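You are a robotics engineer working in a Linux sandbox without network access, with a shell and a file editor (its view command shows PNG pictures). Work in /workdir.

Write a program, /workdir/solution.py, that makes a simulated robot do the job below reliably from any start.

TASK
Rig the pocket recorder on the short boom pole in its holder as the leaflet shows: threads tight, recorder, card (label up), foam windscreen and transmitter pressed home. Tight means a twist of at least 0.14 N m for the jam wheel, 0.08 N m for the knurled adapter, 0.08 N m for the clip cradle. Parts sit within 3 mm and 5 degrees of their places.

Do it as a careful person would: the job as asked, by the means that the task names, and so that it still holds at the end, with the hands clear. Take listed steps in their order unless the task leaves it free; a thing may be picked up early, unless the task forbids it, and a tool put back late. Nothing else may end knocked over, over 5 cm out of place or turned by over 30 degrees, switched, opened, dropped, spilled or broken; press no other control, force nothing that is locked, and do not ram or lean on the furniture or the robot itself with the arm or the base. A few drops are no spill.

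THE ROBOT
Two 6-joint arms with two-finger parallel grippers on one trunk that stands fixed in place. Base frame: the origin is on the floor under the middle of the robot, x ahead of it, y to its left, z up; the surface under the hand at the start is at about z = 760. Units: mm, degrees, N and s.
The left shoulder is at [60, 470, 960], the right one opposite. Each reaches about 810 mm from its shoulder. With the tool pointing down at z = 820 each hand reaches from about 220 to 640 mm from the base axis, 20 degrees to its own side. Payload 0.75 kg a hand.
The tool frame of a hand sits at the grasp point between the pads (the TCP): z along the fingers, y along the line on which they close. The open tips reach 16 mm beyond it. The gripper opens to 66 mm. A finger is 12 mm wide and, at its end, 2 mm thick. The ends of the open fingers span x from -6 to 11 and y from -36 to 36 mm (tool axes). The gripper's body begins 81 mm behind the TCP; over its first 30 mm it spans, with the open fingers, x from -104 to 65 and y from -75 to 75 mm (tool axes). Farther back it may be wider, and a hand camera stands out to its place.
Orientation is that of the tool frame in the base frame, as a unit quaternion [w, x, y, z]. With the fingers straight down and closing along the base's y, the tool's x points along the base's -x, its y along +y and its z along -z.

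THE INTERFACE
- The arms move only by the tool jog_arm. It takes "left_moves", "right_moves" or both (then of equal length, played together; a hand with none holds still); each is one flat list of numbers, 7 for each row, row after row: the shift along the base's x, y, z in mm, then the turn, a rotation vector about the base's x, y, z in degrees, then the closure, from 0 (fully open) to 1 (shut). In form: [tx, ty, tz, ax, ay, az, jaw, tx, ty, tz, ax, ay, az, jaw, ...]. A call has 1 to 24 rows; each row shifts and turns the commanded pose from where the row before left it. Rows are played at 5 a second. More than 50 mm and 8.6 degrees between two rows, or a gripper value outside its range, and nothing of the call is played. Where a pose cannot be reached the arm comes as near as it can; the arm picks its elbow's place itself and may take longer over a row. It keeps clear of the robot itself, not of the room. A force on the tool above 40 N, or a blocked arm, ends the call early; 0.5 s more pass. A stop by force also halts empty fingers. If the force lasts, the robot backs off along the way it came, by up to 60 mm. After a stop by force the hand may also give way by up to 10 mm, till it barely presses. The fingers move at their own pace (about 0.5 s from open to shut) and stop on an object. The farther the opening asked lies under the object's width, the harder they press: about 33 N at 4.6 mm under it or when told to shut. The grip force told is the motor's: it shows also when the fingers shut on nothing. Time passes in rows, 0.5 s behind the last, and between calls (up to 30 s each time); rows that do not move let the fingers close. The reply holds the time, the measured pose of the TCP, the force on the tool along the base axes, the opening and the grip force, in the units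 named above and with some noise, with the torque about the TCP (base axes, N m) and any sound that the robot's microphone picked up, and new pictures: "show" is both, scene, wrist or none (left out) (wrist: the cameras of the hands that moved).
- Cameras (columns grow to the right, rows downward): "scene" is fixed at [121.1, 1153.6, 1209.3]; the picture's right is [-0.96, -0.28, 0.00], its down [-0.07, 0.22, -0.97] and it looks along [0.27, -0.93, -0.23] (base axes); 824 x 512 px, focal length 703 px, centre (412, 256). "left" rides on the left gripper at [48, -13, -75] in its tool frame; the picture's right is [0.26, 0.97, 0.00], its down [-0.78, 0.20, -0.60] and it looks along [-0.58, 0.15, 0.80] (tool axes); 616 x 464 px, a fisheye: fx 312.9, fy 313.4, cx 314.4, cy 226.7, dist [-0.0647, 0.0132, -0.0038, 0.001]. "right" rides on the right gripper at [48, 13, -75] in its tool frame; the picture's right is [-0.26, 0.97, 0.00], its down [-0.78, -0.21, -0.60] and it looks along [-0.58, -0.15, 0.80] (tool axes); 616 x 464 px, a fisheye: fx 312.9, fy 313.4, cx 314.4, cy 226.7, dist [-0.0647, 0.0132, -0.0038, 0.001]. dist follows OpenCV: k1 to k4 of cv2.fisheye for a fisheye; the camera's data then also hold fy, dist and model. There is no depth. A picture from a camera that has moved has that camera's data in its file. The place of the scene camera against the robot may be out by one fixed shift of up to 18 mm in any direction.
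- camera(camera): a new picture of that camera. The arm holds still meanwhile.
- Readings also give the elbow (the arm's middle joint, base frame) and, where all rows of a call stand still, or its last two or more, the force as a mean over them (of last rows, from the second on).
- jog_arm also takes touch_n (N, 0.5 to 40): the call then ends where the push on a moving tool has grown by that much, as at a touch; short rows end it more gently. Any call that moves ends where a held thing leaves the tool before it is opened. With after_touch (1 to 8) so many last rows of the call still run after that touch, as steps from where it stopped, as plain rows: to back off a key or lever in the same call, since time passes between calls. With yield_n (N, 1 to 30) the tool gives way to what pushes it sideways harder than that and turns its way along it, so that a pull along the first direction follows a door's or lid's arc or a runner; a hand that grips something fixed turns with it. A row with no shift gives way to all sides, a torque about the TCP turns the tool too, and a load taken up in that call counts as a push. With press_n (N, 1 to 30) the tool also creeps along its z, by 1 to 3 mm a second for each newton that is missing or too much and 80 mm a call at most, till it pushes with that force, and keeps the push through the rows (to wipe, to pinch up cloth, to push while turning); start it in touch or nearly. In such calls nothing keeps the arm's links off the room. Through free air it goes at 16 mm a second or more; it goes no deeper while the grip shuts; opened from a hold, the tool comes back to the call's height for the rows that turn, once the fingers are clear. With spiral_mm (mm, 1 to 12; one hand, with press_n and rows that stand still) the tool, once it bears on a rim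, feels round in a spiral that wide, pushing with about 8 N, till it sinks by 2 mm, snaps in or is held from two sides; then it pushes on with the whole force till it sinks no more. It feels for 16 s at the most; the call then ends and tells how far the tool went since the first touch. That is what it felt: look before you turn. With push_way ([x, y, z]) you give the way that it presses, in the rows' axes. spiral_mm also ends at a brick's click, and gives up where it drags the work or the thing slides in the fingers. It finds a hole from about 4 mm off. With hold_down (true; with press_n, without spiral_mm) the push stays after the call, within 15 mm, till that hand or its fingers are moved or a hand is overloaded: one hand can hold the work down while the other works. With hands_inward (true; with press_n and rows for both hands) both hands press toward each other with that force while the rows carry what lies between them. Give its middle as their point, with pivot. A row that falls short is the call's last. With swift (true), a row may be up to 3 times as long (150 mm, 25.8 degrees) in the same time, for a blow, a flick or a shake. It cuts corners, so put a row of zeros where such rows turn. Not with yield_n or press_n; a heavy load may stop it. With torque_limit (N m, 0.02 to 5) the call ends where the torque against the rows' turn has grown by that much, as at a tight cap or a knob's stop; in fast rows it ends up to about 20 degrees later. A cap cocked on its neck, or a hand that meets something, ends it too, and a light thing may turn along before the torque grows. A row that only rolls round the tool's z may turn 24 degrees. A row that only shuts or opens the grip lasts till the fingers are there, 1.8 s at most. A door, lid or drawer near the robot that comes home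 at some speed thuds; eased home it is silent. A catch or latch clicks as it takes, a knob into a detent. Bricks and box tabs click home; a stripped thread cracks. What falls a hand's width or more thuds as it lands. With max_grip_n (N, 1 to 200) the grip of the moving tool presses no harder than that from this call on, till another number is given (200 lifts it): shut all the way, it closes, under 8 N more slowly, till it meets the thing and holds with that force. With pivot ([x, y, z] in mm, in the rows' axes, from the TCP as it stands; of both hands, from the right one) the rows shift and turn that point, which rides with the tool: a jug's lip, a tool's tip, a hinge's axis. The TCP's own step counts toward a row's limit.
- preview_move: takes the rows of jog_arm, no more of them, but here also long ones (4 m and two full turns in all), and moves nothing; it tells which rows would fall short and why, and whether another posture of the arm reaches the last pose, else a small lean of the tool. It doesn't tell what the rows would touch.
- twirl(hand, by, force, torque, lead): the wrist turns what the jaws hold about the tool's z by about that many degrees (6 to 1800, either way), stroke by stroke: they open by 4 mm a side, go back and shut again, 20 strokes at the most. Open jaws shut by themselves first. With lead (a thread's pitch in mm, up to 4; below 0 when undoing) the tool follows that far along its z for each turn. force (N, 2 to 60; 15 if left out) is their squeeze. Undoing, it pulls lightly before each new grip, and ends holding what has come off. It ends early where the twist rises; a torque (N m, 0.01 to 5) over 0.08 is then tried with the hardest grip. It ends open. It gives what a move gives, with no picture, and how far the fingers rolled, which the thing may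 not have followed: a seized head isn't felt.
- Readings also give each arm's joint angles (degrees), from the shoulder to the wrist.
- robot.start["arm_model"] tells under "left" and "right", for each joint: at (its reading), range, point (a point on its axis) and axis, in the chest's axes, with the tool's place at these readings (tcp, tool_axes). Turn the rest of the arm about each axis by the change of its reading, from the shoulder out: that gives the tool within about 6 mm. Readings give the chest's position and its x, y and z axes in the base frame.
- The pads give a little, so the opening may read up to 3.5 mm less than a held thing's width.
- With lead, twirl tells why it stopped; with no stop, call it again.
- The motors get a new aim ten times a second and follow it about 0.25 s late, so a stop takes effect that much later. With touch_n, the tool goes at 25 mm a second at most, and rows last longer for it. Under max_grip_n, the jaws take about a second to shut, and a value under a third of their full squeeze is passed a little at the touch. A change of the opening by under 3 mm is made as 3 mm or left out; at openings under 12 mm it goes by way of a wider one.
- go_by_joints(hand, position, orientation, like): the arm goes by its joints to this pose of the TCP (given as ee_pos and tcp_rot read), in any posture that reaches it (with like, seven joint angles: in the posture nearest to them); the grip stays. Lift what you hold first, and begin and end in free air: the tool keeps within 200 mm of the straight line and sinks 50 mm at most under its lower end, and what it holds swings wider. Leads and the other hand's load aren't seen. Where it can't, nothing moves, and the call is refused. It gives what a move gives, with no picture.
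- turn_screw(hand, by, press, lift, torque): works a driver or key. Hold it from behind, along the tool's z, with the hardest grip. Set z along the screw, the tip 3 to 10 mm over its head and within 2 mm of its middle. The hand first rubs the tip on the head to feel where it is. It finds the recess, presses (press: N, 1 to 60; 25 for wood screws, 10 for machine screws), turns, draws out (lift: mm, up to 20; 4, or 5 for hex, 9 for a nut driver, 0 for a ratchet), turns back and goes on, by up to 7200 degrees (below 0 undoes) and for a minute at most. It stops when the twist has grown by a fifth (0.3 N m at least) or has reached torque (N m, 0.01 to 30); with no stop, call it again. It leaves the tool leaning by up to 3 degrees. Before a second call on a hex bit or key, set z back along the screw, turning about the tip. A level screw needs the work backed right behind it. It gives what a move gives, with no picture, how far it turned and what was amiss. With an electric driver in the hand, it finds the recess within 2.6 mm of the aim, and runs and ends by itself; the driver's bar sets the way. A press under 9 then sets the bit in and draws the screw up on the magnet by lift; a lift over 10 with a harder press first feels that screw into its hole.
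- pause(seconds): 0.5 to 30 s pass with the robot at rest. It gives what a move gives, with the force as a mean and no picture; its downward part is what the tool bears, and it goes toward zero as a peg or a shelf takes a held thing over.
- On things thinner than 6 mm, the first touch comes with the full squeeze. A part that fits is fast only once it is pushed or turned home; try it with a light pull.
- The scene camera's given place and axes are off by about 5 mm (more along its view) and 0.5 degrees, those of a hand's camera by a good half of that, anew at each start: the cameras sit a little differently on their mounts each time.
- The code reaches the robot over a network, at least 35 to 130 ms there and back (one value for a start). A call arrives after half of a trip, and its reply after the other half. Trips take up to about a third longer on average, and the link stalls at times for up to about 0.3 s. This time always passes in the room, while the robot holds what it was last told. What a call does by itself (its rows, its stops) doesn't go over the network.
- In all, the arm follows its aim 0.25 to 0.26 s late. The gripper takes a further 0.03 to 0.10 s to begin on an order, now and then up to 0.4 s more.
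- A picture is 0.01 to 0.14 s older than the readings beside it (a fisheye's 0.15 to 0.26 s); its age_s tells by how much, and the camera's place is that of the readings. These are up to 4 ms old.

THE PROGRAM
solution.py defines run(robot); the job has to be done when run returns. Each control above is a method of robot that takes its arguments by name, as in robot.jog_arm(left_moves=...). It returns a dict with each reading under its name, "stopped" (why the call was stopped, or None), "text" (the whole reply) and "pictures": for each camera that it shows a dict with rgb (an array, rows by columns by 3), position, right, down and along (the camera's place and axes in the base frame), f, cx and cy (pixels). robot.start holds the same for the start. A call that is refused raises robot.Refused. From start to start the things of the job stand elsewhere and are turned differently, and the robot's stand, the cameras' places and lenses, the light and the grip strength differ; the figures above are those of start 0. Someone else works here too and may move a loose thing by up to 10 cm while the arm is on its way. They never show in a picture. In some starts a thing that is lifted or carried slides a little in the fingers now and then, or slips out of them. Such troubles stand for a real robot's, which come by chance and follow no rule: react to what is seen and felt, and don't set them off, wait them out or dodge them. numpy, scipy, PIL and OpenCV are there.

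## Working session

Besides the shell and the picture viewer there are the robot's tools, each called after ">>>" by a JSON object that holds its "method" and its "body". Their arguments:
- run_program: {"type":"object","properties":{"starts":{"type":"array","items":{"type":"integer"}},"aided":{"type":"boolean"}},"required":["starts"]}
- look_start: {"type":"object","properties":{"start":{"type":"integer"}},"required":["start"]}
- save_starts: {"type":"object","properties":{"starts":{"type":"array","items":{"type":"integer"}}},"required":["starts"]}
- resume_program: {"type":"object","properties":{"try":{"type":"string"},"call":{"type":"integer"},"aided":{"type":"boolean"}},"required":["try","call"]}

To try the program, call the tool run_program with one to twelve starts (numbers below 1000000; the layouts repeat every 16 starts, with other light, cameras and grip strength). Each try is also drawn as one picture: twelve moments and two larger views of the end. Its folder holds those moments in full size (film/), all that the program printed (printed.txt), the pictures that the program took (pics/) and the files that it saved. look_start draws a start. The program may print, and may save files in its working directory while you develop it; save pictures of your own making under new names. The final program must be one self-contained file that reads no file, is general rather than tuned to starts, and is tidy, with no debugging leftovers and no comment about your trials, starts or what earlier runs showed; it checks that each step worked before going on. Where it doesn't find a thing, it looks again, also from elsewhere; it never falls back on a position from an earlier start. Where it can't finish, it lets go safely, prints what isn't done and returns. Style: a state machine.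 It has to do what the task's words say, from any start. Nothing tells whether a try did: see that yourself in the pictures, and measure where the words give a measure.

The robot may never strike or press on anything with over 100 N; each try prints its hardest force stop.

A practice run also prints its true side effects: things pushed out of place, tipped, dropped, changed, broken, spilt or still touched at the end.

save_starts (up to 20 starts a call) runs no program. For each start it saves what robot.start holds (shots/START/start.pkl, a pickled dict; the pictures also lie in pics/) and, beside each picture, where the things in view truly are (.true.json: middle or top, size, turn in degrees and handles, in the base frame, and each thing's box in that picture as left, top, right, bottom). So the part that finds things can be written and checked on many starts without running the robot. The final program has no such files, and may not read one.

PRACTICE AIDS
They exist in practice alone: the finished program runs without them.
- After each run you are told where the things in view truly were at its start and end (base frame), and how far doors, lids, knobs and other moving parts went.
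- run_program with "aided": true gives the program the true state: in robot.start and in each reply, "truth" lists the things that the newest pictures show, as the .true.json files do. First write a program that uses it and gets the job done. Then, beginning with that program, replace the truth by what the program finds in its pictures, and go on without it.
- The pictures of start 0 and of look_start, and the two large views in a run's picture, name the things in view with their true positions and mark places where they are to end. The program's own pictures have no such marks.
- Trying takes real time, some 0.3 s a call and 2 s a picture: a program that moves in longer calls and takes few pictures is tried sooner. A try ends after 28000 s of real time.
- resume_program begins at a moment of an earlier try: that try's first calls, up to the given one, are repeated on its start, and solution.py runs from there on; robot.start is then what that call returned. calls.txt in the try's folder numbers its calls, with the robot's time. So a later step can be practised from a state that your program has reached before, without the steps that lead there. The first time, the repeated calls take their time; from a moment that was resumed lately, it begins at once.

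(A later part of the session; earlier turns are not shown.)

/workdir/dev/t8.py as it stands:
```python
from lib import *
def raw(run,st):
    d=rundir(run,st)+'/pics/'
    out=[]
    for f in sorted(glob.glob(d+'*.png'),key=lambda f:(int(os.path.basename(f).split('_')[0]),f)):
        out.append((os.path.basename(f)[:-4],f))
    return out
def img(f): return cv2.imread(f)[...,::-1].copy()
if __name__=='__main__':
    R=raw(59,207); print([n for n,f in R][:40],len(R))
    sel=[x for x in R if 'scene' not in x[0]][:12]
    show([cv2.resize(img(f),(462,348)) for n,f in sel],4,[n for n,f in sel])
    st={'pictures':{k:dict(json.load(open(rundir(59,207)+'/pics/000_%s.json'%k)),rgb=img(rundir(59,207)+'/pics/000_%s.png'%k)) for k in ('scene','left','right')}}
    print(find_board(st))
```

View /workdir/runs/067_start225/film.png

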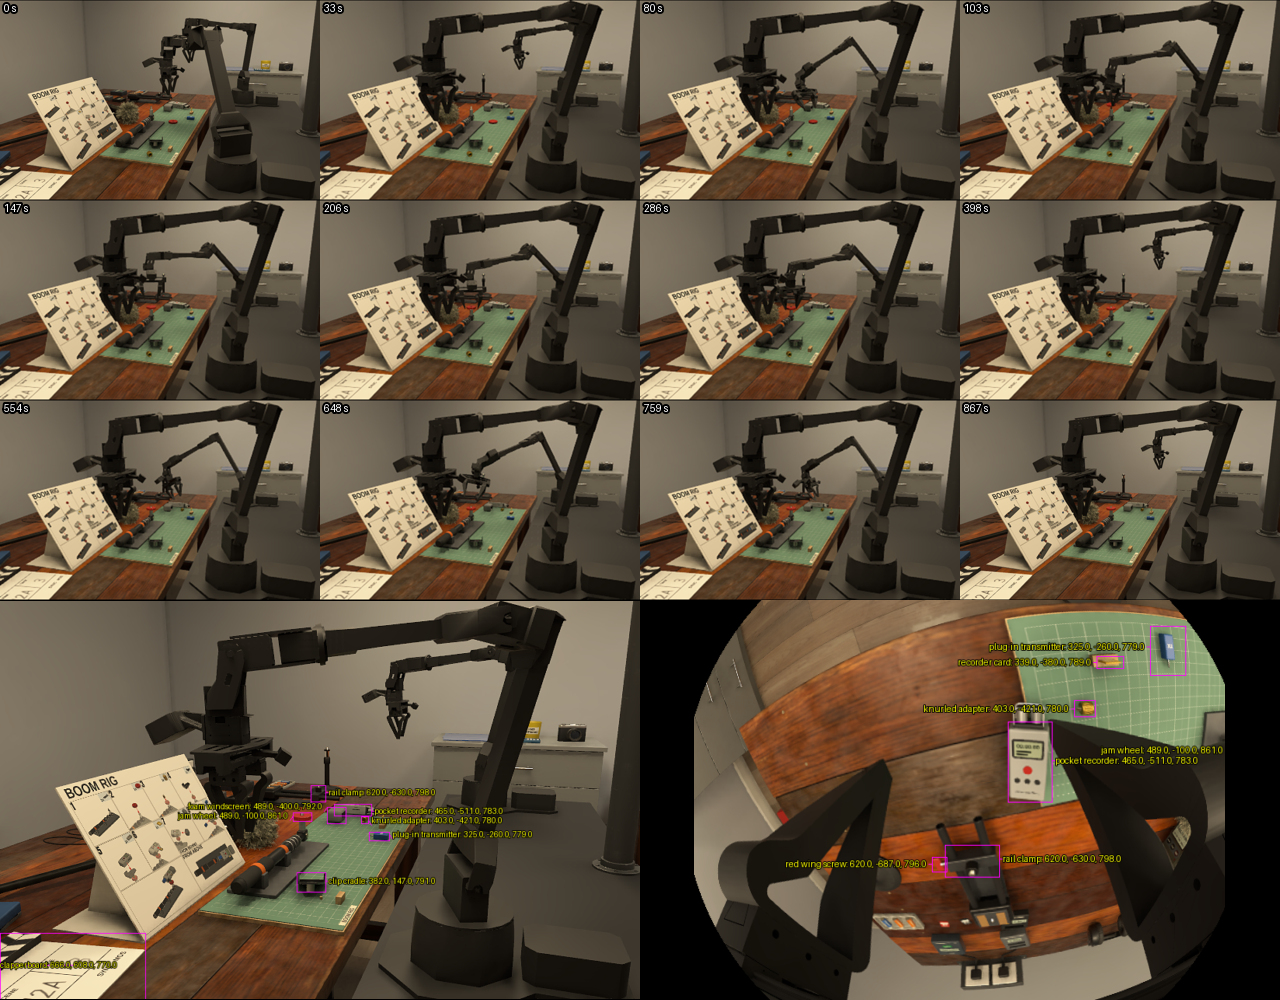

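```bash
cd /workdir; cat src/70_handling*
```

```text
# ----------------------------------------------------------------------------------------------------------------------
# Taking parts, and setting them down where another grip is needed
# ----------------------------------------------------------------------------------------------------------------------
PAD, TIP = 4.0, 15.5
CAMERA_PLACE = (48.0, 0.0, -75.0)
FINGER_ENDS = corners((-0.8, 8.8), (-1.8, 1.8), (14.8,))
# How far a part may shift and turn in the fingers before it has to be taken anew.
SLIDES = {"card": (np.inf, np.inf), "foam": (10.0, 20.0)}
# Where a fallen part can be pinched, along which of its axes, and how wide it is there.
PINCH_POINTS = {"wheel": [((0, 0, 7.5), 0, 47.0)], "adapter": [],
                "cradle": [((0, -30, 27), 0, 58.4), ((0, 0, 9.7), 2, 19.5)],
                "recorder": [((0, 8, 15), 0, 52.0), ((0, 8, 15.1), 2, 30.2)],
                "card": [((0, 0, z), 0, 24.0) for z in (16, 9, 26)] + [((x, 0, 16), 2, 32.0) for x in (0, -6)],
                "foam": [((0, 0, 24), 0, 58.0), ((0, 0, 24), 1, 42.6)],
                "transmitter": [((0, 0, 31), 0, 20.0), ((0, 0, 31), 1, 16.2)]}
# A part gets from one side to another by way of standing on its end.
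ON_END = {"cradle": [EY], "recorder": [EY], "foam": [EZ], "transmitter": [-EZ]}
# A card that lies flat is laid on the recorder with its end sticking out, to be taken by its faces.
SHELF = pose((3.0, 27.5, 31.5), np.column_stack([EY, EZ, EX]))


def pinches(point, turns, bite):
    """Tool frames with the pads at a point and the finger tips `bite` mm beyond it."""
    pad = np.stack(np.broadcast_arrays(PAD, 0.0, TIP - np.asarray(bite, float)), axis=-1)
    return pose(point - (turns @ pad[..., None])[..., 0], turns)


def ring_grips(turns, low, high):
    """Grips round an upright cylinder between two heights, with the finger tips just over the lower one."""
    upright, sideways = np.abs(turns[..., 2, 2]), np.abs(turns[..., 2, 0])
    height = np.minimum(high - 2.0, low + 1.2 + 5.0 * upright + 5.0 * sideways)
    bite = np.maximum((height - low - 1.2 - 5.0 * sideways) / upright, 1.5)
    return pinches(np.multiply.outer(height, EZ), turns, bite)


def grips(name):
    """The ways to hold a part, as tool frames in the part's axes, and how much each is worse than the best."""
    def family(azimuths, leans):
        azimuth, lean, spin = corners(azimuths, leans, (0.0, 180.0)).T
        return tool_turns(azimuth, lean, spin), np.abs(lean)

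    if name == "wheel":
        turns, lean = family(np.arange(0, 360, 15), np.arange(0, 50, 8))
        return ring_grips(turns, 0.0, WHEEL_HEIGHT), lean / 45.0
    if name == "adapter":
        turns, lean = map(np.concatenate, zip(family(np.arange(0, 360, 30), (0, 10, 20, 30, 40)),
                                              family((-90, 90), np.r_[44:60:3, 60:140:10])))
        return pinches(9.0 * EZ, turns, 6.0), np.maximum(lean / 60.0, (lean - 45.0) / 8.0)
    if name == "cradle":
        turns, lean = family((90, -90), np.arange(0, 62, 4))
        return pinches((0.0, -22.0, 27.0), turns, 5.0), lean / 45.0
    if name == "recorder":
        turns, lean = family((90, -90), np.arange(0, 50, 4))
        return pinches((0.0, -3.0, 18.0), turns, 8.0), lean / 45.0
    if name == "card":
        turns, lean = family((0, 180), np.arange(0, 50, 4))
        return pinches(np.multiply.outer(29.0 + 3.0 * np.sin(np.radians(lean)), EZ), turns, 3.0), lean / 40.0
    turns, lean = family((-90, 90), np.arange(36, 140, 4))
    if name == "foam":
        return pinches((0.0, 0.0, 28.0), turns, 7.0), np.abs(lean - 75.0) / 60.0
    tools = pinches((0.0, 0.0, 36.0), turns, 3.0)
    plug_hidden = np.clip((10.0 - apply(tools, [CAMERA_PLACE])[:, 0, 2]) / 25.0, 0.0, None)
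    return tools, np.abs(lean - 70.0) / 60.0 + plug_hidden


def turning_grips(name):
    """More ways to hold a part that has fallen, good only for laying it down anew: (tool frames, width) for each."""
    families = []
    for point, axis, width in PINCH_POINTS[name]:
        sense, angle, _ = corners((1, -1), np.arange(0, 360, 6), (0,)).T
        turns = np.roll(np.eye(3), axis - 1, axis=0) @ about(2, 90.0 - 90.0 * sense) @ about(1, angle)
        if name == "card":
            turns = turns[np.abs(turns[:, 1, 2]) > 0.7]
        families.append((pinches(point, turns, -2.0 - 4.0 * np.abs(turns[:, 1, 0]) if name == "card" else 4.0), width))
    return families


def jaw_for(width):
    return min(OPEN, width + 16.0)


class Handler(Bench):
    def __init__(self, robot):
        super().__init__(robot)
        self.holds, self.slides, self.doubts = {}, dict.fromkeys(WIDTHS, 0), dict.fromkeys(WIDTHS, 0)

    def ease(self, hand, tools, jaw, boxes):
        """How comfortably a hand passes through rows of tool frames (... x steps x 4 x 4): -inf if it cannot."""
        q = hand.calibration.joints(tools)
        slack = hand.kinematics.slack(q).min(axis=-1)
        good = (slack > 3.0) & (np.abs(np.diff(q, axis=-2)).max(axis=(-1, -2)) < 60.0)
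        ease = np.full(slack.shape, -np.inf)
        if good.any():
            balls = hand_balls(jaw)
            balls[:, 3] += np.clip((TIP - balls[:, 2] - 10.0) / 12.0, 0.0, 6.0)
            room = room_for(tools[good], balls, boxes).min(axis=-1) - 1.5
            floor = room_for(tools[good], balls, FLOORS).min(axis=-1)
            elbow, wrist = q[good][..., 2].min(axis=-1) - hand.kinematics.crank, q[good][..., 4].min(axis=-1)
            comfort = (np.minimum(slack[good] / 12.0, 1.5) + np.minimum(room / 6.0, 1.0) + np.minimum(wrist / 40.0, 0.7)
                       - np.maximum(0.0, 45.0 - elbow) / 15.0)
            ease[good] = np.where((room > 0.0) & (floor > 0.0), comfort, -np.inf)
        return ease

    def ease_of_taking(self, hand, name, frames, tools, width):
        """The same for taking a part from each of some places (or leaving it there) by each of some grips.
        The fingers come from above and close as level as the part lies; only the card's faces may be taken flat."""
        at = frames[:, None] @ tools
        askew = norm(frames[:, 2, :3] - nearest_up(name, frames))[:, None]
        usable = ((np.abs(at[..., 2, 1]) < 0.1 + askew) & (at[..., 2, 2] < -0.2)) | (width == WIDTHS["card"])
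        at, ease = at[usable], np.full(usable.shape, -np.inf)
        steps = np.stack([at @ pose((0.0, 0.0, -50.0)), at, shifted(at, (0.0, 0.0, 35.0))], axis=1)
        boxes = self.boxes(name, "recorder" if name == "card" else name)
        ease[usable] = self.ease(hand, steps, jaw_for(width), boxes) - (1.0 + at[:, 2, 2])
        return ease

    def free_places(self, name, lying):
        """Frames in which a part that was `lying` so could be left, and how much each is worse than the best."""
        ups, places, costs = UPS[name][:1 + (name == "adapter")] * (name != "card"), [], []
        if name in self.upset and name not in ("wheel", "adapter"):
            ups = np.unique(ups + ON_END.get(name, []) + [nearest_up(name, lying)], axis=0)
        for up in ups:
            frames = resting(name, up, self.random.uniform(-1.0, 1.0, (1200, 2)) * BOARD_HALF,
                             self.random.uniform(-180.0, 180.0, 1200))
            points = apply(frames, inner_points(name))
            room = np.minimum(clearance(points, 0.0, self.boxes(name)),
                              20.0 + (BOARD_HALF - np.abs(points[..., :2])).min(axis=(1, 2)))
            best = np.argsort(-np.minimum(room, 30.0), kind="stable")[:200]
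            places += list(frames[best[room[best] > min(24.0, room.max() - 8.0)]])
            costs += [1.0 * (norm(up - np.array(UPS[name])).min() > 0.1)] * (len(places) - len(costs))
        if name == "card":
            shelves = [swung(SHELF, apply(SHELF, middle_of(name)), yaw * EZ) for yaw in (0.0, 8.0, -8.0)]
            places += list(self.parts["recorder"] @ np.array(shelves + [flipped(name, shelf, EZ) for shelf in shelves]))
            costs += [0.0, 0.5, 0.5] * 2
        return np.array(places), np.array(costs)

    def plan(self, name, ways, without=()):
        """How to get a part along one of several ways (frames x steps): (hand, grip, width, way, None) if one grip
        will do, else (hand, grip, width, None, place) for the first of the places where it has to be set down.
        None if no grip reaches the part."""
        (tools, cost), width, here = grips(name), WIDTHS[name], self.parts[name][None]
        boxes, at_goal, best = self.boxes(name, *without), {}, (-np.inf, None)
        for hand in self.hands.values():
            ease = self.ease(hand, ways[None] @ tools[:, None, None], width + 8.0, boxes) - cost[:, None]
            total, at_goal[hand] = ease + self.ease_of_taking(hand, name, here, tools, width).T, ease.max(axis=1)
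            grip, way = np.unravel_index(total.argmax(), total.shape)
            if total[grip, way] > best[0]:
                best = (total[grip, way], (hand, tools[grip], width, ways[way], None))
        if best[0] > 3.5 or (name == "card" and best[1]):
            return best[1]
        places, costs = self.free_places(name, here[0])
        families = [(tools, width)] + turning_grips(name) * (name in self.upset)
        tables = [(hand, *family, self.ease_of_taking(hand, name, np.concatenate([here, places]), *family))
                  for family in families for hand in self.hands.values()]
        worth = np.max([(ease[1:] + at_goal[hand]).max(axis=1) for hand, _, _, ease in tables[:2]], axis=0)
        for _ in range(4):
            for hand, tools, width, ease in tables:
                leaving = (worth - costs - 1.8)[:, None] + 0.25 * (ease[1:] - 3.0)
                total = leaving.max(axis=0) + 0.25 * (ease - 3.0)
                worth, grip = np.maximum(worth, total[1:].max(axis=1)), total[0].argmax()
                if total[0, grip] > best[0]:
                    best = (total[0, grip], (hand, tools[grip], width, None, places[leaving[:, grip].argmax()]))
        return best[1]

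    def move_neighbour(self, name):
        """Set aside a loose part that lies close to this one. False if there is none that can be taken."""
        points = apply(self.parts[name], outer_points(name))
        gaps = {other: clearance(points, 0.0, boxes_at(frame, BOUNDS[other])) for other, frame in self.parts.items()
                if other in WIDTHS and other not in (name, "card") and frame[2, 3] < STUD_SHOULDER - 10.0}
        for other in sorted((other for other in gaps if gaps[other] < 25.0), key=gaps.get):
            self.find(other)
            (places, costs), (tools, _), best = self.free_places(other, self.parts[other]), grips(other), (-np.inf,)
            for hand in self.hands.values():
                ease = self.ease_of_taking(hand, other, np.concatenate([[self.parts[other]], places]), tools, WIDTHS[other])
                total = ease[0] + ease[1:] - costs[:, None]
                place, grip = np.unravel_index(total.argmax(), total.shape)
                best = max(best, (total.max(), hand, tools[grip], places[place]), key=lambda option: option[0])
            if np.isfinite(best[0]):
                note('aside', other, best[0], best[3][:3, 3])
                self.lift(best[1], other, best[2], WIDTHS[other])
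                self.set_down(best[1], best[3])
                return True
        return False

    def shove(self, name):
        """Push a part toward more room with the tips of the shut fingers."""
        points, ways = apply(self.parts[name], outer_points(name)), about(2, np.arange(0.0, 360.0, 15.0))[:, :, 0]
        moved = points + np.array([0.0, 15.0, 30.0, 45.0])[:, None, None] * ways[:, None, None]
        room = np.minimum(clearance(moved, 0.0, self.boxes(name) + boxes_at(self.parts["holder"], OVERHANG)),
                          (BOARD_HALF - np.abs(moved[..., :2])).min(axis=(2, 3)))
        worth = np.minimum(room[:, -1] - room[:, 0], 40.0) / 10.0 + np.minimum(room.min(axis=1) - room[:, 0] + 1.0, 0.0)
        starts = points.mean(axis=0) + (((points - points.mean(axis=0)) @ ways.T).min(axis=0) - 12.0)[:, None] * ways
        starts[:, 2] = points[:, 2].min() + np.clip(0.3 * np.ptp(points[:, 2]), 0.5, 8.0)
        turns = tool_turns(*corners(np.arange(0, 360, 30), np.arange(0, 71, 10), np.arange(0, 360, 90)).T)
        tools, best = pinches(starts[:, None], turns, 0.0), (-np.inf, None, None, None)
        ends = np.array([shifted(frames, 57.0 * way) for frames, way in zip(tools, ways)])
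        for hand in self.hands.values():
            score = (self.ease(hand, np.stack([tools @ pose((0.0, 0.0, -45.0)), tools], axis=2), 0.0, self.boxes())
                     + self.ease(hand, np.stack([tools, ends], axis=2), 0.0, self.boxes(name))) / 2.0
            score += worth[:, None] + self.random.normal(0.0, 0.3, (len(ways), 1))
            index = np.unravel_index(score.argmax(), score.shape)
            best = max(best, (score[index], hand, tools[index], ways[index[0]]), key=lambda option: option[0])
        _, hand, start, way = best
        if hand is None:
            raise Trouble("no grip reaches the " + name)
        tip = np.array([PAD, 0.0, TIP])
        note('shove', name, hand.side, way, start[:3, 2], best[0])
        self.travel(hand, hand.calibration.joints(start @ pose((0.0, 0.0, -45.0))), 0.0)
        hand.look()
        hand.slide(start @ pose((0.0, 0.0, -4.0)), 6.0)
        hand.settle(start, tip, EZ, across=2.0, along=0.7)
        for length in np.linspace(12.0, 57.0, 6):
            hand.slide(shifted(start, length * way), 3.0, free=False)
            note('   shoved', hand.miss(shifted(start, length * way), tip))
            if hand.stopped or hand.miss(shifted(start, length * way), tip)[:3] @ way > 7.0:
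                break
        self.parts[name] = shifted(self.parts[name], (length - 12.0) * way)
        self.upset.add(name)
        hand.slide(shifted(hand.tool, -5.0 * way), 4.0, free=False)
        self.withdraw(hand)
        hand.grip(OPEN)

    def inspect(self, hand, carried=False):
        """Look how the load sits in the fingers; a large change is believed only if it fits clearly better.
        A load that has been `carried` may have slid far."""
        def fit_from(seat, shift, angle, reaches):
            return Fit([picture], pieces, picture.tool @ seat,
                       loose_in_world(seat, (shift, 0.5, shift), (angle / 3.5, angle, angle / 3.5), pad), reaches, covers)

        def support(seat):
            edges = Edges(picture, pieces, picture.tool @ seat, 8)
            return edges.strength.sum() / (edges.count + 30.0) if edges.count else 0.0

        def slid(seat, since):
            change = seat @ inverse(since)
            return norm(apply(change, pad) - pad), norm(turn_of(change[:3, :3]))

        def merit(fit):
            seat = inverse(picture.tool) @ fit.frame
            off_pads = abs(seat[1, 3] - before[1, 3]) * (name == "card")
            return fit.quality - np.dot(slid(seat, before), (0.002, 0.0015)) - 0.08 * off_pads

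        def better(fit, seats, margin):
            other = max((fit_from(seat, 3.0, 6.0, (14, 9, 6, 4, 3, 2, 2)) for seat in seats), key=merit)
            note('   tight/wide', round(fit.quality, 2), round(other.quality, 2), round(other.seen, 2), step_to(fit.frame, other.frame))
            return other if merit(other) > merit(fit) + margin and other.seen > 0.5 * fit.seen else fit

        picture, name, before, pad = hand.look(), hand.load, hand.seat, np.array([PAD, 0.0, 10.0])
        squash = max(0.0, 1.0 - (hand.gap + 1.4) / hand.width) * before[1, :3] ** 2
        pieces = held_pieces(name, squash, unit(apply(inverse(before), hand.calibration.mount[:3, 3]) - middle_of(name)))
        covers = self.covers("holder", "stud", "wheel", "adapter") if name in ("card", "transmitter") else ()
        fit = fit_from(before, 1.0, 2.2, (5, 3, 2, 2))
        fit = better(fit, [shifted(before, shift) for shift in 4.0 * np.array([0 * EX, EX, -EX, EZ, -EZ])],
                     {"adapter": 0.2, "card": 0.09}.get(name, 0.07))
        if carried and fit.quality < 0.55:
            angles = np.arange(-24, 25, 12) if name == "foam" else np.arange(-60, 61, 12)
            seats = [shifted(swung(before, pad, angle * EY), (x, 0.0, z))
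                     for x, z, angle in corners(np.arange(-12, 13, 4), np.arange(-8, 17, 4), angles)]
            fit = better(fit, sorted(seats, key=support)[-12:], 0.09 + 0.04 * self.slides[name])
        note('inspect', name, step_to(before, inverse(picture.tool) @ fit.frame), round(fit.quality, 2), round(fit.seen, 2), hand.gap, off_truth(self, name, fit.frame))
        if fit.quality > 0.25:
            hand.seat = inverse(picture.tool) @ fit.frame
        if carried and np.any(np.array(slid(hand.seat, hand.meant_seat)) > SLIDES.get(name, (6.0, 12.0))):
            self.slides[name] += 1
            raise Slid("the %s has slid in the fingers" % name)
        return picture

    def take(self, hand, name, grip, width):
        """Close the fingers on a part where a last picture shows it. A part that was doubted there, and then
        found again, may just show poorly."""
        self.travel(hand, hand.calibration.joints(self.parts[name] @ grip @ pose((0.0, 0.0, -50.0))), OPEN)
        if not self.refit(name, [hand.look()], least=max(0.2, 0.35 - 0.05 * self.doubts[name])):
            self.doubts[name] += 1
            raise Trouble("the %s is no longer where it was" % name)
        goal, pad = self.parts[name] @ grip, np.array([PAD, 0.0, TIP - 5.0])
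        near = goal @ pose((0.0, 0.0, -22.0))
        hand.slide(near, jaw=jaw_for(width))
        hand.settle(near, pad, goal[:3, 1], across=3.0, along=1.2)
        hand.slide(goal, 5.0)
        hand.settle(goal, pad, EZ, across=1.6, along=1.0)
        note('take', name, hand.miss(goal, pad), hand.force)
        if norm(hand.miss(goal, pad)[:3]) > 5.0:
            raise Trouble("the fingers did not get round the " + name)
        by_edges = name == "card" and width > WIDTHS[name]
        for _ in range(2 * by_edges):
            hand.plunge(shifted(goal, -4.5 * EZ), pad, -EZ, force=0.5)
        hand.grip(0.0, 6.0 if by_edges else 15.0 if name == "foam" else 200.0)
        if not hand.holds(name, width):
            raise Trouble("the fingers missed the " + name)
        hand.load, hand.width, hand.taken_from = name, width, self.parts.pop(name)
        hand.seat = inverse(hand.tool) @ hand.taken_from
        hand.seat[1, 3] = inverse(grip)[1, 3]
        hand.meant_seat = hand.seat if by_edges else inverse(grip)

    def lift(self, hand, name, grip, width):
        self.take(hand, name, grip, width)
        hand.slide(shifted(hand.tool, 35.0 * EZ), 7.0)
        self.inspect(hand, carried=True)

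    def release(self, hand):
        name = hand.load
        hand.relax()
        self.parts[name], hand.load = squared_up(name, hand.part), None
        hand.grip(min(OPEN, hand.width + 12.0))
        self.withdraw(hand)

    def withdraw(self, hand, back=45.0):
        """Draw the open fingers back along themselves, or as near to that as the wrist allows."""
        tool = hand.tool
        paths = [hand.line(shifted(tool, length * unit(rise * EZ - tool[:3, 2])))
                 for length in (back, 0.6 * back) for rise in (0.0, 0.6, 2.0)]
        slacks = np.array([hand.kinematics.slack(path).min() for path in paths])
        hand.follow(paths[np.argmax(np.minimum(slacks, 0.0))])

    def set_down(self, hand, place):
        def over(height):
            return shifted(place, height * EZ) @ inverse(hand.seat)

        self.travel(hand, hand.calibration.joints(over(25.0)))
        self.inspect(hand)
        hand.slide(over(7.0), 5.0)
        hand.settle(over(5.0), np.array([PAD, 0.0, TIP]), across=0.8, tries=3)
        hand.slide(over(-0.8), 3.0, free=False)
        self.release(hand)

    def fetch(self, name, ways, without=()):
        """Get a part into a hand that can take it along one of the ways. Gives that hand and way."""
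        for hand in self.hands.values():
            if hand.load == name and name in self.holds:
                ease = self.ease(hand, ways @ inverse(hand.seat), WIDTHS[name] + 8.0, self.boxes(name, *without))
                return hand, ways[ease.argmax()]
        self.free_hands()
        self.holds.pop(name, None)
        for _ in range(8):
            self.find(name)
            plan = self.plan(name, ways, without)
            if plan is None:
                if not self.move_neighbour(name):
                    self.shove(name)
                continue
            hand, grip, width, way, place = plan
            note('plan', name, hand.side, 'grip', grip[:3, 2], grip[:3, 0], width, 'relay' if way is None else 'direct', None if place is None else (place[:3, 3], place[2, :3]))
            self.lift(hand, name, grip, width)
            if way is not None:
                self.holds[name] = hand, grip
                return hand, way
            self.set_down(hand, place)
        raise Trouble("found no good grip on the " + name)

    def put_away(self, hand):
        """Set the load down close by, as near to its resting attitude as the hand can bring it, or where it was."""
        def lowest(frames):
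            return apply(frames, solid_points(name))[..., 2].min(axis=1)

        name, best = hand.load, (-np.inf, None)
        free, costs = self.free_places(name, hand.taken_from)
        if hand.width == WIDTHS["card"]:
            tips = apply(inverse(self.parts["recorder"]) @ free @ inverse(hand.seat), FINGER_ENDS)[..., 0].min(axis=1)
            free = shifted(free, np.clip(SLOT[0] + 2.0 - tips, 0.0, None)[:, None] * self.parts["recorder"][:3, 0])
        for angle in (0.0, 12.0, -12.0, 25.0, -25.0, 40.0, -40.0)[:1 if name == "card" else None]:
            places = free @ swung(np.eye(4), middle_of(name), angle * hand.seat[1, :3])
            places[:, 2, 3] += lowest(free) - lowest(places)
            ease = self.ease_of_taking(hand, name, places, inverse(hand.seat)[None], hand.width)[:, 0]
            score = ease - costs - 0.004 * norm(places[:, :3, 3] - hand.part[:3, 3]) - abs(angle) / 8.0
            best = max(best, (score.max(), places[score.argmax()]), key=lambda option: option[0])
        self.set_down(hand, shifted(hand.taken_from, 4.0 * EZ) if best[1] is None else best[1])

    def free_hands(self):
        for hand in self.hands.values():
            if hand.load:
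                self.put_away(hand)

    def let_go(self, keep):
        """After trouble: set down what is held, unless it is to be kept, and bring the open hand into free air."""
        for side in list(self.out):
            hand = self.hands[side]
            try:
                if hand.load and hand.holds(hand.load, hand.width):
                    if keep:
                        continue
                    self.put_away(hand)
            except Trouble as trouble:
                print("while setting down: %s" % trouble)
            if hand.load:
                self.parts[hand.load], hand.load = resting(hand.load, UPS[hand.load][0], hand.part[:2, 3], 0.0), None
            try:
                hand.relax()
                hand.grip(min(OPEN, hand.gap + 12.0))
                self.withdraw(hand)
                hand.grip(OPEN)
            except Trouble as trouble:
                print("while letting go: %s" % trouble)

    def clear_hands(self):
        for side in list(self.out):
            try:
                self.park(self.hands[side])
            except Trouble:
                self.withdraw(self.hands[side], 60.0)
```

```bash
cd /workdir/dev; python build.py rec.py x.py; cat /workdir/src/48_finding.py
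```

```text
# ----------------------------------------------------------------------------------------------------------------------
# Finding the parts that lie about
# ----------------------------------------------------------------------------------------------------------------------
TABLE_LEVEL, TABLE_FRONT, CARD_STAND = -11.0, -160.0, 2.2
TAIL_DOWN = about(0, -20.5)[:, 2]
UPS = {"holder": [EZ], "wheel": [EZ], "adapter": [EY, EZ], "cradle": [TAIL_DOWN, EZ], "recorder": [EZ],
       "card": [EZ], "foam": [EY], "transmitter": [EY]}
# What else may point up after a fall.
FALLEN_UPS = {"wheel": [EY], "adapter": [], "recorder": [EY, -EZ, EX, -EX], "card": [EY], "foam": [EZ, EX],
              "cradle": [EY, *unit([(0.0, -0.3, -0.96), (0.98, -0.21, 0.0), (-0.98, -0.21, 0.0)])],
              "transmitter": [-EZ, EX]}
# The least merit of a fit from close by that is taken for the real thing.
BELIEVED = {"wheel": 0.45, "adapter": 0.33, "cradle": 0.33, "recorder": 0.48, "card": 0.38, "foam": 0.4, "transmitter": 0.42}
CELL = 4.0
MAP = np.stack(np.meshgrid(np.arange(TABLE_FRONT, 240.0, CELL), np.arange(-540.0, 540.0, CELL), indexing="ij"), axis=-1)
EVERYWHERE, ON_BOARD = np.ones(MAP.shape[:2], bool), (np.abs(MAP) < BOARD_HALF).all(axis=2)
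FRONTS = {"card": ((0.0, 1.05, 21.0), EY), "foam": ((0.0, 0.0, 0.0), -EZ), "transmitter": ((0.0, 8.1, 37.0), EY)}


def shows_front(name, picture, frame):
    """Whether white print, or the sharp near rim of the foam's mouth, shows on the expected side."""
    def colours(points):
        return picture.sample(picture.soft, picture.pixels(apply(frame, FRONTS[name][0] + points))) + 4.0

    if name == "foam":
        way = max((EX, -EX, EY, -EY), key=lambda way: way @ apply(inverse(frame), picture.frame[:3, 3]))
        rim = MOUTH * (way + np.linspace(-0.65, 0.65, 9)[:, None] * np.cross(way, EZ))
        levels = np.log(colours(rim + np.arange(-4.0, 5.0)[:, None, None] * way).sum(axis=-1))
        note('front', np.median((levels[2:] - levels[:-2]).max(axis=0)))
        return np.median((levels[2:] - levels[:-2]).max(axis=0)) > 0.45
    red, green, blue = colours(corners(np.arange(-7, 8), (0,), np.arange(-7, 7))).T
    white = blue > 0.55 * green if name == "card" else red / blue > np.median(red / blue) + 0.15
    note('front', white.mean())
    return white.mean() > (0.1 if name == "card" else 0.06)


def plug_contrast(picture, frame):
    """How much the place of the transmitter's plug differs from what lies to both sides of it."""
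    side = unit(np.cross(apply(inverse(frame), picture.frame[:3, 3]), EZ))
    lines = corners((0,), (0,), np.arange(3, 11)) + np.array([-4.0, -0.7, 0.0, 0.7, 4.0])[:, None, None] * side
    level = np.sqrt(picture.sample(picture.soft, picture.pixels(apply(frame, lines))))
    return np.median(np.minimum(norm(level[1:4] - level[0]), norm(level[1:4] - level[4])).max(axis=0))


def flipped(name, frame, axis):
    """A part's frame after half a turn of its body about one of its own axes."""
    return swung(frame, apply(frame, SHAPES[name][0].points.min(axis=0) + np.ptp(SHAPES[name][0].points, axis=0) / 2),
                 180.0 * frame[:3, :3] @ axis)


def right_way_round(name, pictures, frame, covers):
    """The ends of the transmitter are told apart by the plug, those of a lying card by its clipped corner, those of
    the adapter by screw and bore, and the faces of the recorder by its keys."""
    if name == "transmitter":
        frames = [frame, flipped(name, frame, EY if abs(frame[2, 1]) > 0.7 else EX)]
        note('plug', [[round(float(plug_contrast(picture, other)), 1) for picture in pictures] for other in frames])
        return max(frames, key=lambda other: sum(min(plug_contrast(picture, other), 2.0) for picture in pictures))
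    if name not in ("adapter", "card", "recorder") or frame[2, 2] > 0.9:
        return frame
    frames = [flipped(name, frame, axis) for axis in (0 * EX, EX, EY, EZ)]
    if name == "card":
        not_yellow = Evidence(pictures, lambda colour: 100.0 - colour @ np.float32([1.0, -0.5, -0.5]), covers)
        note('corner', not_yellow.at(apply(np.array(frames), [CLIPPED_CORNER]))[:, 0])
        return frames[not_yellow.at(apply(np.array(frames), [CLIPPED_CORNER])).argmax()]
    fits = [Fit(pictures, SHAPES[name], other, loose(0.5, 1.0), (3, 2, 2), covers) for other in frames]
    return squared_up(name, max(fits, key=lambda fit: fit.support).frame)


def solid_points(name):
    return np.vstack([piece.points for piece in SHAPES[name] if piece.facing is None])


def middle_of(name):
    points = solid_points(name)
    return (points.min(axis=0) + points.max(axis=0)) / 2


def resting(name, up, places, yaws):
    """Frames of a part that lies with one of its directions up and its middle over given places."""
    axis = np.cross(up, EZ)
    rotation = turn((unit(axis) if norm(axis) > 1e-6 else EX) * math.degrees(math.acos(np.clip(up[2], -1.0, 1.0))))
    middle = rotation @ middle_of(name)
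    lying = pose((-middle[0], -middle[1], -(solid_points(name) @ rotation[2]).min()), rotation)
    places = np.asarray(places, float)
    level = np.where((np.abs(places) < BOARD_HALF + 5).all(axis=-1), 0.0, TABLE_LEVEL)
    if name == "card" and up[2] > 0.9:
        level = level + CARD_STAND
    return pose(np.concatenate([places, level[..., None]], axis=-1), about(2, yaws)) @ lying


def nearest_up(name, frames):
    """Of the directions that can point up when a part is at rest, the one that most nearly does."""
    ups = np.array(FALLEN_UPS[name] + UPS[name] * (name != "card"))
    ups = np.vstack([ups, -ups])
    return ups[(frames[..., 2, :3] @ ups.T).argmax(axis=-1)]


def squared_up(name, frame):
    """A fitted frame put right: a standing card is in its stand, the wheel's faces are alike, and a round part that
    lies on its side has its y up."""
    if name == "card" and frame[2, 2] > 0.9 and frame[2, 3] < 12.0:
        return shifted(frame, (CARD_STAND - frame[2, 3]) * EZ)
    if name == "wheel" and frame[2, 2] < -0.1:
        frame = flipped(name, frame, EX)
    if name not in ("wheel", "adapter") or abs(frame[2, 2]) > 0.7:
        return frame
    side = unit(np.cross(EZ, frame[:3, 2]))
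    return pose(frame[:3, 3], np.column_stack([side, np.cross(frame[:3, 2], side), frame[:3, 2]]))


def inner_points(name, count=70):
    """Points spread through the pieces that have a part's main colour."""
    points = solid_points(name)
    cloud = np.random.default_rng(0).uniform(points.min(axis=0), points.max(axis=0), (60 * count, 3))
    inside = [(cloud @ piece.planes[:, :3].T + piece.planes[:, 3] < 0).all(axis=1)
              for piece in SHAPES[name] if piece.facing is None and piece.tint in (None, SHAPES[name][0].tint)]
    return cloud[np.any(inside, axis=0)][:count]


def outer_points(name):
    """Points just inside the surface of those pieces, far from each other."""
    cloud = inner_points(name, 1500)
    chosen, away = [], norm(cloud - cloud.mean(axis=0))
    for _ in range(50):
        chosen.append(cloud[away.argmax()])
        away = np.minimum(away, norm(cloud - chosen[-1]))
    return np.array(chosen)


class Evidence:
    """How much the pictures agree that there is something of a given colour at a point."""

    def __init__(self, pictures, likeness, covers):
        self.pictures, self.layers = pictures, []
        for picture in pictures:
            known = picture.hidden.copy()
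            for pieces, frame in covers:
                known |= paint(picture, pieces, frame, 3)
            self.layers.append(np.dstack([likeness(picture.soft), 1.0 - known]).astype(np.float32))

    def weighed(self, points):
        total, weights = np.zeros(points.shape[:-1]), np.zeros(points.shape[:-1])
        for picture, layer in zip(self.pictures, self.layers):
            pixels = picture.pixels(points)
            share, free = np.moveaxis(picture.sample(layer, pixels), -1, 0)
            sight = picture.frame[:3, 3] - points
            weight = free * picture.shows(pixels) * np.maximum(unit(sight)[..., 2] - 0.25, 0.0) * (250.0 / norm(sight)) ** 2
            total, weights = total + share * weight, weights + weight
        return total, weights

    def at(self, points):
        total, weights = self.weighed(points)
        return total / (weights + 0.05)

    def level(self, height):
        return self.at(np.dstack([MAP, np.full(MAP.shape[:2], height)])).astype(np.float32)


def main_colour(name):
    tint = SHAPES[name][0].tint
    if tint == "pale":
        return lambda colour: np.maximum(tint_share(colour, tint) - 0.3, 0.0) / 0.7
    if tint == "dark":
        return lambda colour: tint_share(colour, tint) * ~(is_green(colour) | is_wood(colour))
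    return lambda colour: tint_share(colour, tint)


def blackness(colour):
    return 1.0 - step_up(colour.max(axis=-1), 62.0, 100.0)


def best_views(pictures, point, count):
    """The pictures that show a point largest."""
    shown = [picture for picture in pictures if picture.shows(picture.pixels([point]))[0]]
    return sorted(shown, key=lambda picture: norm(picture.frame[:3, 3] - point))[:count]


def lying_spread(frame, shift=5.0, yaw=10.0, tilt=1.5):
    return loose_in_world(frame, (shift, shift, 0.5 + tilt / 3.0), (tilt, tilt, yaw))


def blobs(lying, evidence, region, count):
    """The places where the map shows blobs like that of some points, best first; those on the board count more."""
    size = np.sqrt(np.prod(np.ptp(lying[:, :2], axis=0) + 4.0)) / CELL
    chart = evidence.level(lying[:, 2].mean())
    chart = cv2.GaussianBlur(chart, (0, 0), 0.25 * size) - 0.7 * cv2.GaussianBlur(chart, (0, 0), 0.9 * size)
    chart[(chart < np.maximum(cv2.dilate(chart, np.ones((5, 5), np.uint8)), 0.08)) | ~region] = 0.0
    for _ in range(count):
        cell = np.unravel_index((chart * (1.0 + ON_BOARD)).argmax(), chart.shape)
        if chart[cell] == 0.0:
            return
        chart[norm(MAP - MAP[cell]) < 0.8 * size * CELL + 8.0] = 0.0
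        yield MAP[cell]


def lying_guesses(name, up, evidence, place, level):
    """The frames in which a part at rest near a place would best fill what shows of its colour."""
    inner = inner_points(name)
    steps = np.linspace(-1.0, 1.0, 5) * (2.0 + 0.15 * np.ptp(inner, axis=0).max())
    yaws = np.arange(0.0, 360.0, 15.0)
    frames = shifted(resting(name, up, (place + corners(steps, steps, (0,))[:, :2])[None], yaws[:, None]), level * EZ)
    scores = evidence.at(apply(frames.reshape(-1, 4, 4), inner)).mean(axis=1).reshape(frames.shape[:2])
    tops, guesses = scores.max(axis=1), []
    while len(guesses) < 4 and tops.max() > max(0.25, 0.8 * scores.max()):
        index = tops.argmax()
        tops[np.abs(wrap(yaws - yaws[index])) < 50.0] = 0.0
        guesses.append(frames[index, scores[index].argmax()])
    return guesses


def leaning_guesses(name, evidence, place, level):
    """The same for a part in any attitude: many random frames climb to their best fill."""
    def scored(middles, turns):
        cloud = middles[:, None] + (points - middle_of(name)) @ np.swapaxes(turns, 1, 2)
        floor = np.where((np.abs(cloud[..., :2]) < BOARD_HALF).all(axis=2), 0.0, TABLE_LEVEL)
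        return evidence.at(cloud).mean(axis=1) - 0.01 * np.maximum(floor - cloud[..., 2], 0.0).max(axis=1)

    random, points = np.random.default_rng(0), outer_points(name)
    size = np.ptp(points, axis=0).max()
    turns = Rotation.from_quat(random.normal(size=(6000, 4))).as_matrix()
    middles = np.c_[place + random.normal(0.0, 0.12 * size, (6000, 2)),
                    level + random.uniform(-5.0, 15.0 + 0.5 * size, 6000)]
    best = np.argsort(-scored(middles, turns))[:48]
    middles, turns = middles[best], turns[best]
    for reach in (1.0, 0.8, 0.6, 0.5, 0.4, 0.3, 0.2):
        steps = reach * random.normal(size=(48, 40, 6)) * (np.arange(40) > 0)[:, None]
        middles = (middles[:, None] + 0.05 * size * steps[..., :3]).reshape(-1, 3)
        turns = Rotation.from_rotvec(0.2 * steps[..., 3:].reshape(-1, 3)).as_matrix() @ np.repeat(turns, 40, axis=0)
        scores = scored(middles, turns)
        best = 40 * np.arange(48) + scores.reshape(48, 40).argmax(axis=1)
        middles, turns, scores = middles[best], turns[best], scores[best]
    guesses = []
    for index in np.argsort(-scores):
        frame = pose(middles[index] - turns[index] @ middle_of(name), turns[index])
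        if scores[index] > 0.3 and all(norm(step_to(other, frame)[3:]) > 15.0 for other in guesses):
            guesses.append(frame)
    return guesses[:16]


def search(name, pictures, covers, evidence, region, fallen=False, level=0.0):
    """The best fit of a part to the blobs of its colour in a region of the map, on a level over the board.
    A part that has `fallen` may lie on any side, and may lean on something."""
    def fitted(guess, tilt):
        fit = Fit(best_views(pictures, apply(guess, middle_of(name)), 4), SHAPES[name], guess,
                  lying_spread(guess, 6.0, 15.0, tilt), (14, 10, 7, 5, 3, 2, 2), covers)
        total, weights = evidence.weighed(apply(fit.frame, inner))
        filled = (total.mean() + 0.01) / (weights.mean() + 0.06)
        fit.merit, fit.tilt = fit.quality * min(1.0, 1.5 * filled, 2.5 * fit.seen) - 0.04 * (tilt > 1.5), tilt
        return fit

    def sure():
        return any(fit.merit > BELIEVED[name] + 0.2 for fit in fits)

    inner, fits = inner_points(name), []
    for up in UPS[name] + FALLEN_UPS[name] * fallen:
        for place in blobs(apply(resting(name, up, (0.0, 0.0), 0.0), inner) + level * EZ, evidence, region, 3):
            fits += [fitted(guess, 1.5) for guess in lying_guesses(name, up, evidence, place, level)]
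            if sure():
                break
    if fallen and not sure():
        lying = apply(resting(name, EY if name == "card" else UPS[name][0], (0.0, 0.0), 0.0), inner)
        for place in blobs(lying + (level + 8.0) * EZ, evidence, region, 2):
            fits += [fitted(guess, 12.0) for guess in leaning_guesses(name, evidence, place, level)]
    for fit in sorted(fits, key=lambda fit: -fit.merit)[:2]:
        if not sure():
            shifts = 0.1 * np.ptp(inner, axis=0).max() * np.vstack([0 * EX, fit.frame[:3, :3].T, -fit.frame[:3, :3].T])
            fits += [fitted(shifted(fit.frame, shift), 12.0 if fallen else 1.5) for shift in shifts]
            axes = np.eye(3) if fallen else [fit.frame[2, :3]]
            fits += [fitted(flipped(name, fit.frame, axis), fit.tilt) for axis in axes]
    return max((fit for fit in fits if apply(fit.frame, middle_of(name))[0] > TABLE_FRONT),
               key=lambda fit: fit.merit, default=None)


def find_holder(pictures):
    """The holder lies along the board: match its footprint, then fit the stud."""
    chart = Evidence(pictures, main_colour("holder"), ()).level(8.0)
    plate = SHAPES["holder"][0]
    size = (np.ptp(plate.points, axis=0)[:2] / CELL).round().astype(int) | 1
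    sums = [cv2.boxFilter(chart, -1, (int(size[1] + rim), int(size[0] + rim)), normalize=False) for rim in (0, 8)]
    score = (2.5 * sums[0] - 1.5 * sums[1]) * ON_BOARD
    guess = pose(np.r_[MAP[np.unravel_index(score.argmax(), score.shape)] - plate.centre[:2], 0.0])
    return Fit(pictures, SHAPES["holder"], guess, loose((6, 6, 0.3), (0.2, 0.2, 1.0)), (14, 10, 7, 5, 3, 2))


def find_blocks(pictures, covers):
    """Boxes round the wooden blocks that stand on the board."""
    chart = Evidence(pictures, lambda c: 1.0 * (c[..., 0] > c[..., 1]) * (c[..., 1] > 1.12 * c[..., 2]), covers).level(8.0)
    solid = (chart > 0.6) & (np.abs(MAP) < BOARD_HALF - 14).all(axis=2)
    count, labels = cv2.connectedComponents(solid.astype(np.uint8))
    spots = [MAP[labels == label] for label in range(1, count)]
    return boxes_at(np.eye(4), [np.c_[np.r_[cells.min(axis=0) - 2, 0], np.r_[cells.max(axis=0) + 2, 16]]
                                for cells in spots if len(cells) > 5])
```

>>> {"method": "run_program", "body": {"starts": [225], "aided": true}}

```text
start 225: the program ran to its end; ended at 1584 s after 1053 calls; force stops 0; side effects: none; picture: runs/068_start225/film.png
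truly, at the start (base frame, mm): jam wheel middle [395.0, -178.0, 776.0], turned 3.0 degrees; knurled adapter middle [371.0, 249.0, 780.0], turned 47.0 degrees; clip cradle middle [382.0, 147.0, 791.0], turned 16.0 degrees; pocket recorder middle [455.0, -500.0, 786.0], turned 75.0 degrees; recorder card middle [338.0, -380.0, 789.0], turned -90.0 degrees; foam windscreen middle [488.0, -400.0, 792.0], turned -90.0 degrees; plug-in transmitter middle [325.0, -260.0, 779.0], turned -90.0 degrees; short boom pole middle [488.0, 58.0, 821.0], turned -180.0 degrees; work board middle [413.0, -100.0, 773.0], turned -90.0 degrees; fur windscreen middle [633.0, -142.0, 812.0], turned 12.0 degrees; leaflet middle [687.0, 222.0, 893.0], turned -88.0 degrees
truly, at the end (base frame, mm): jam wheel middle [490.0, -99.0, 861.0], turned 39.0 degrees; knurled adapter middle [490.0, -99.0, 878.0], turned -171.0 degrees; clip cradle middle [490.0, -97.0, 902.0], turned -180.0 degrees; pocket recorder middle [490.0, -108.0, 918.0], turned -179.0 degrees; foam windscreen middle [491.0, -188.0, 918.0], turned -179.0 degrees; plug-in transmitter middle [489.0, -40.0, 922.0], turned -179.0 degrees; rail clamp middle [620.0, -630.0, 798.0], slid to -0.0 (shut -35.0, open 135.0); clapperboard middle [666.0, 608.0, 770.0], turned -81.0 degrees
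truly, parts that move: rail clamp slides from -35 (shut) to 135 (open) mm: -0 at the start, -0 to -0 on the way, -0 at the end; big lock collar turns from 0 (shut) to 120 (open) degrees: 0 at the start, 0 to 0 on the way, 0 at the end; cable tie strap turns from 0 (shut) to 80 (open) degrees: -0 at the start, -0 to -0 on the way, -0 at the end; card flap turns from 0 (shut) to 140 (open) degrees: 0.9 at the start, 0.9 to 0.9 on the way, 0.9 at the end; lock wheel turns from 0 (shut) to 180 (open) degrees: 0 at the start, 0 to 0 on the way, 0 at the end; small lock collar turns from 0 (shut) to 120 (open) degrees: 0 at the start, 0 to 0 on the way, 0 at the end; red wing screw turns from 0 (shut) to 120 (open) degrees: 0 at the start, 0 to 0 on the way, 0 at the end; play key slides from 0 (shut) to 1 (open) mm: -0 at the start, -0 to -0 on the way, -0 at the end
set on the foam: the front of the foam was not seen
The recorder is rigged.
```

```bash
cd /workdir/dev; cat v1.py; ls ../runs/067_start225/pics | grep png | tr '\n' ' '; cat lib.py | head -60
```

```text
from t8 import *
import sys
run,st,lo,hi=map(int,sys.argv[1:5])
sel=[(n,f) for n,f in raw(run,st) if lo<=int(n.split('_')[0])<=hi]
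show([cv2.resize(img(f)[20:400,100:520],(378,342)) for n,f in sel],4,[n for n,f in sel])
000_left.png 000_right.png 000_scene.png 001_scene.png 002_right.png 003_left.png 008_left.png 011_left.png 015_left.png 018_left.png 022_left.png 026_left.png 031_right.png 035_right.png 039_right.png 042_right.png 046_right.png 049_right.png 053_right.png 056_right.png 060_right.png 064_right.png 068_right.png 075_right.png 079_right.png 091_right.png 094_right.png 103_right.png 113_right.png 116_right.png 120_right.png 276_right.png 279_right.png 282_right.png 285_right.png 290_left.png 293_left.png 296_left.png 303_left.png 306_left.png 317_left.png 322_left.png 327_right.png 335_right.png 338_right.png 355_right.png 358_right.png 361_right.png 364_right.png 367_right.png 372_right.png 379_right.png 383_right.png 386_right.png 390_right.png 393_right.png 396_right.png 403_right.png 407_right.png 410_right.png 413_right.png 416_right.png 419_right.png 427_right.png 430_right.png 433_right.png 436_right.png 439_right.png 442_right.png 450_right.png 454_right.png 457_right.png 460_right.png 463_right.png 467_right.png 475_right.png 479_right.png 482_right.png 485_right.png 488_right.png 493_right.png 508_right.png 511_right.png 514_right.png 517_right.png 521_right.png 524_right.png 532_right.png 535_right.png 538_right.png 541_right.png 544_right.png 548_right.png 555_right.png 559_right.png 562_right.png 565_right.png 568_right.png 573_right.png import glob,pickle,json,os,sys,time
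for _f in sorted(glob.glob('/workdir/src/*.py')): exec(compile(open(_f).read(),_f,'exec'))
from tools import sheet,save,zoom,truth,start
np.set_printoptions(linewidth=200,suppress=True,precision=2)
def told(d): return pose(d['position'],Rotation.from_matrix(np.column_stack([d['right'],d['down'],d['along']])).as_matrix())
def oldlog(run): return pickle.load(open(glob.glob(f'/workdir/runs/{run}*/log.pkl')[0],'rb'))
def pics(name='loc004'):
    out=[]
    for e in pickle.load(open(f'/workdir/dev/{name}.pkl','rb')):
        P=Picture(e['data']); P.frame=e['frame']; P.e=e; out.append(P)
    return out
def plane(P,frame,u0,u1,v0,v1,res,gamma=1.0,tick=10):
    """picture resampled on the xy plane of frame"""
    us=np.arange(u0,u1,res); vs=np.arange(v1,v0,-res); U,V=np.meshgrid(us,vs)
    px=P.pixels(apply(frame,np.stack([U,V,0*U],-1).reshape(-1,3))).reshape(U.shape+(2,)).astype(np.float32)
    im=cv2.remap(P.rgb,px[...,0],px[...,1],cv2.INTER_CUBIC); im=(255*(im/255.)**gamma).astype(np.uint8)
    for u in range(int(math.ceil(u0/tick))*tick,int(u1),tick):
        x=int((u-u0)/res); cv2.line(im,(x,0),(x,8),(255,255,0),1); cv2.putText(im,str(u),(x-10,20),0,0.38,(255,255,0),1,cv2.LINE_AA)
        for v in range(int(math.ceil(v0/tick))*tick,int(v1),tick): im[max(0,int((v1-v)/res)-1):int((v1-v)/res)+1,max(0,x-1):x+1]=(255,0,255)
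    for v in range(int(math.ceil(v0/tick))*tick,int(v1),tick):
        y=int((v1-v)/res); cv2.line(im,(0,y),(8,y),(255,255,0),1); cv2.putText(im,str(v),(10,y+4),0,0.38,(255,255,0),1,cv2.LINE_AA)
    return im
def draw(P,items,z=3,size=None,gamma=0.8,reach=2,covers=()):
    """zoomed overlay of [(pieces,frame)]"""
    Es=[Edges(P,p,f,reach,covers) for p,f in items]; Es=[e for e in Es if e.count]
    px=np.vstack([e.pixels for e in Es]) if Es else np.array([[0,0],[616,464]]); c=(px.min(0)+px.max(0))/2
    size=size or 400; z=min(6,size/(np.ptp(px,axis=0).max()+24)); o=c-size/2/z
    M=np.array([[1/z,0,o[0]],[0,1/z,o[1]]]); im=cv2.warpAffine(P.rgb,M,(size,size),flags=cv2.INTER_CUBIC|cv2.WARP_INVERSE_MAP)
    im=(255*(im/255.)**gamma).astype(np.uint8)
    for e in Es:
        for p,s,of in zip(e.pixels,e.strength,e.offset):
            u=((p-o)*z*4).round().astype(int); cv2.circle(im,tuple(map(int,u)),4,(0,255,255) if s>.25 and abs(of)<1 else (255,0,255),-1,cv2.LINE_AA,2)
    return im
def balance(P):
    g=is_green(P.soft); P.soft=P.soft*(np.array([140,180,148])/np.median(P.soft[g],axis=0)).astype(np.float32)
def rundir(run,st=None): return sorted(glob.glob(f'/workdir/runs/{run:03d}_start{st if st is not None else "*"}'))[0]
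_LOG={}
def logpics(run,st=None,lo=0,hi=1e9):
    out=[]
    if (run,st) not in _LOG: _LOG.clear(); _LOG[run,st]=pickle.load(open(rundir(run,st)+'/log.pkl','rb'))
    for e in _LOG[run,st]:
        if not lo<=e['call']<=hi: continue
        P=Picture(dict(rgb=cv2.imdecode(np.frombuffer(e['rgb'],np.uint8),1),**e['lens'])); P.e=e
        P.frame,P.tool,P.located=e['frame'],e['tool'],e['located']; P.soft=P.soft*e['gain']
        P.fingers=P.hidden=paint(P,finger_pieces(e['gap']),P.tool,3); out.append(P)
    return out
NAMES={'wheel':'jam wheel','adapter':'knurled adapter','cradle':'clip cradle','recorder':'pocket recorder','card':'recorder card','foam':'foam windscreen','transmitter':'plug-in transmitter'}
def true_places(st):
    T=truth(st%16); b=np.array(T['work board']['centre'],float); b[2]=771
    return {k:(np.array(T[v]['centre'])-b,T[v]['yaw'],T[v]['tilt']) for k,v in NAMES.items()}
def note(*a): print(*a)
def off_truth(*a): return ''
class FakeRobot:
    def __init__(s,st): s.start=start(st)
def true_frames(st):
    T=true_places(st); out={}
    out['holder']=flat(75.3,.2,0,0); out['stud']=flat(75.3,.2,0,0)
    def put(n,up,yaw_dir,axis):
        F=resting(n,up,T[n][0][:2],0.0); d=F[:3,axis]; out[n]=squared_up(n,resting(n,up,T[n][0][:2],yaw_dir-math.degrees(math.atan2(d[1],d[0]))))
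    put('wheel',EZ,0,0); put('adapter',EY,T['adapter'][1]-90,2); put('cradle',TAIL_DOWN if T['cradle'][2]>10 else EZ,T['cradle'][1]+90,1)
```

```bash
cd /workdir/dev; python v1.py 67 225 293 379
```

```text
(no output)
```

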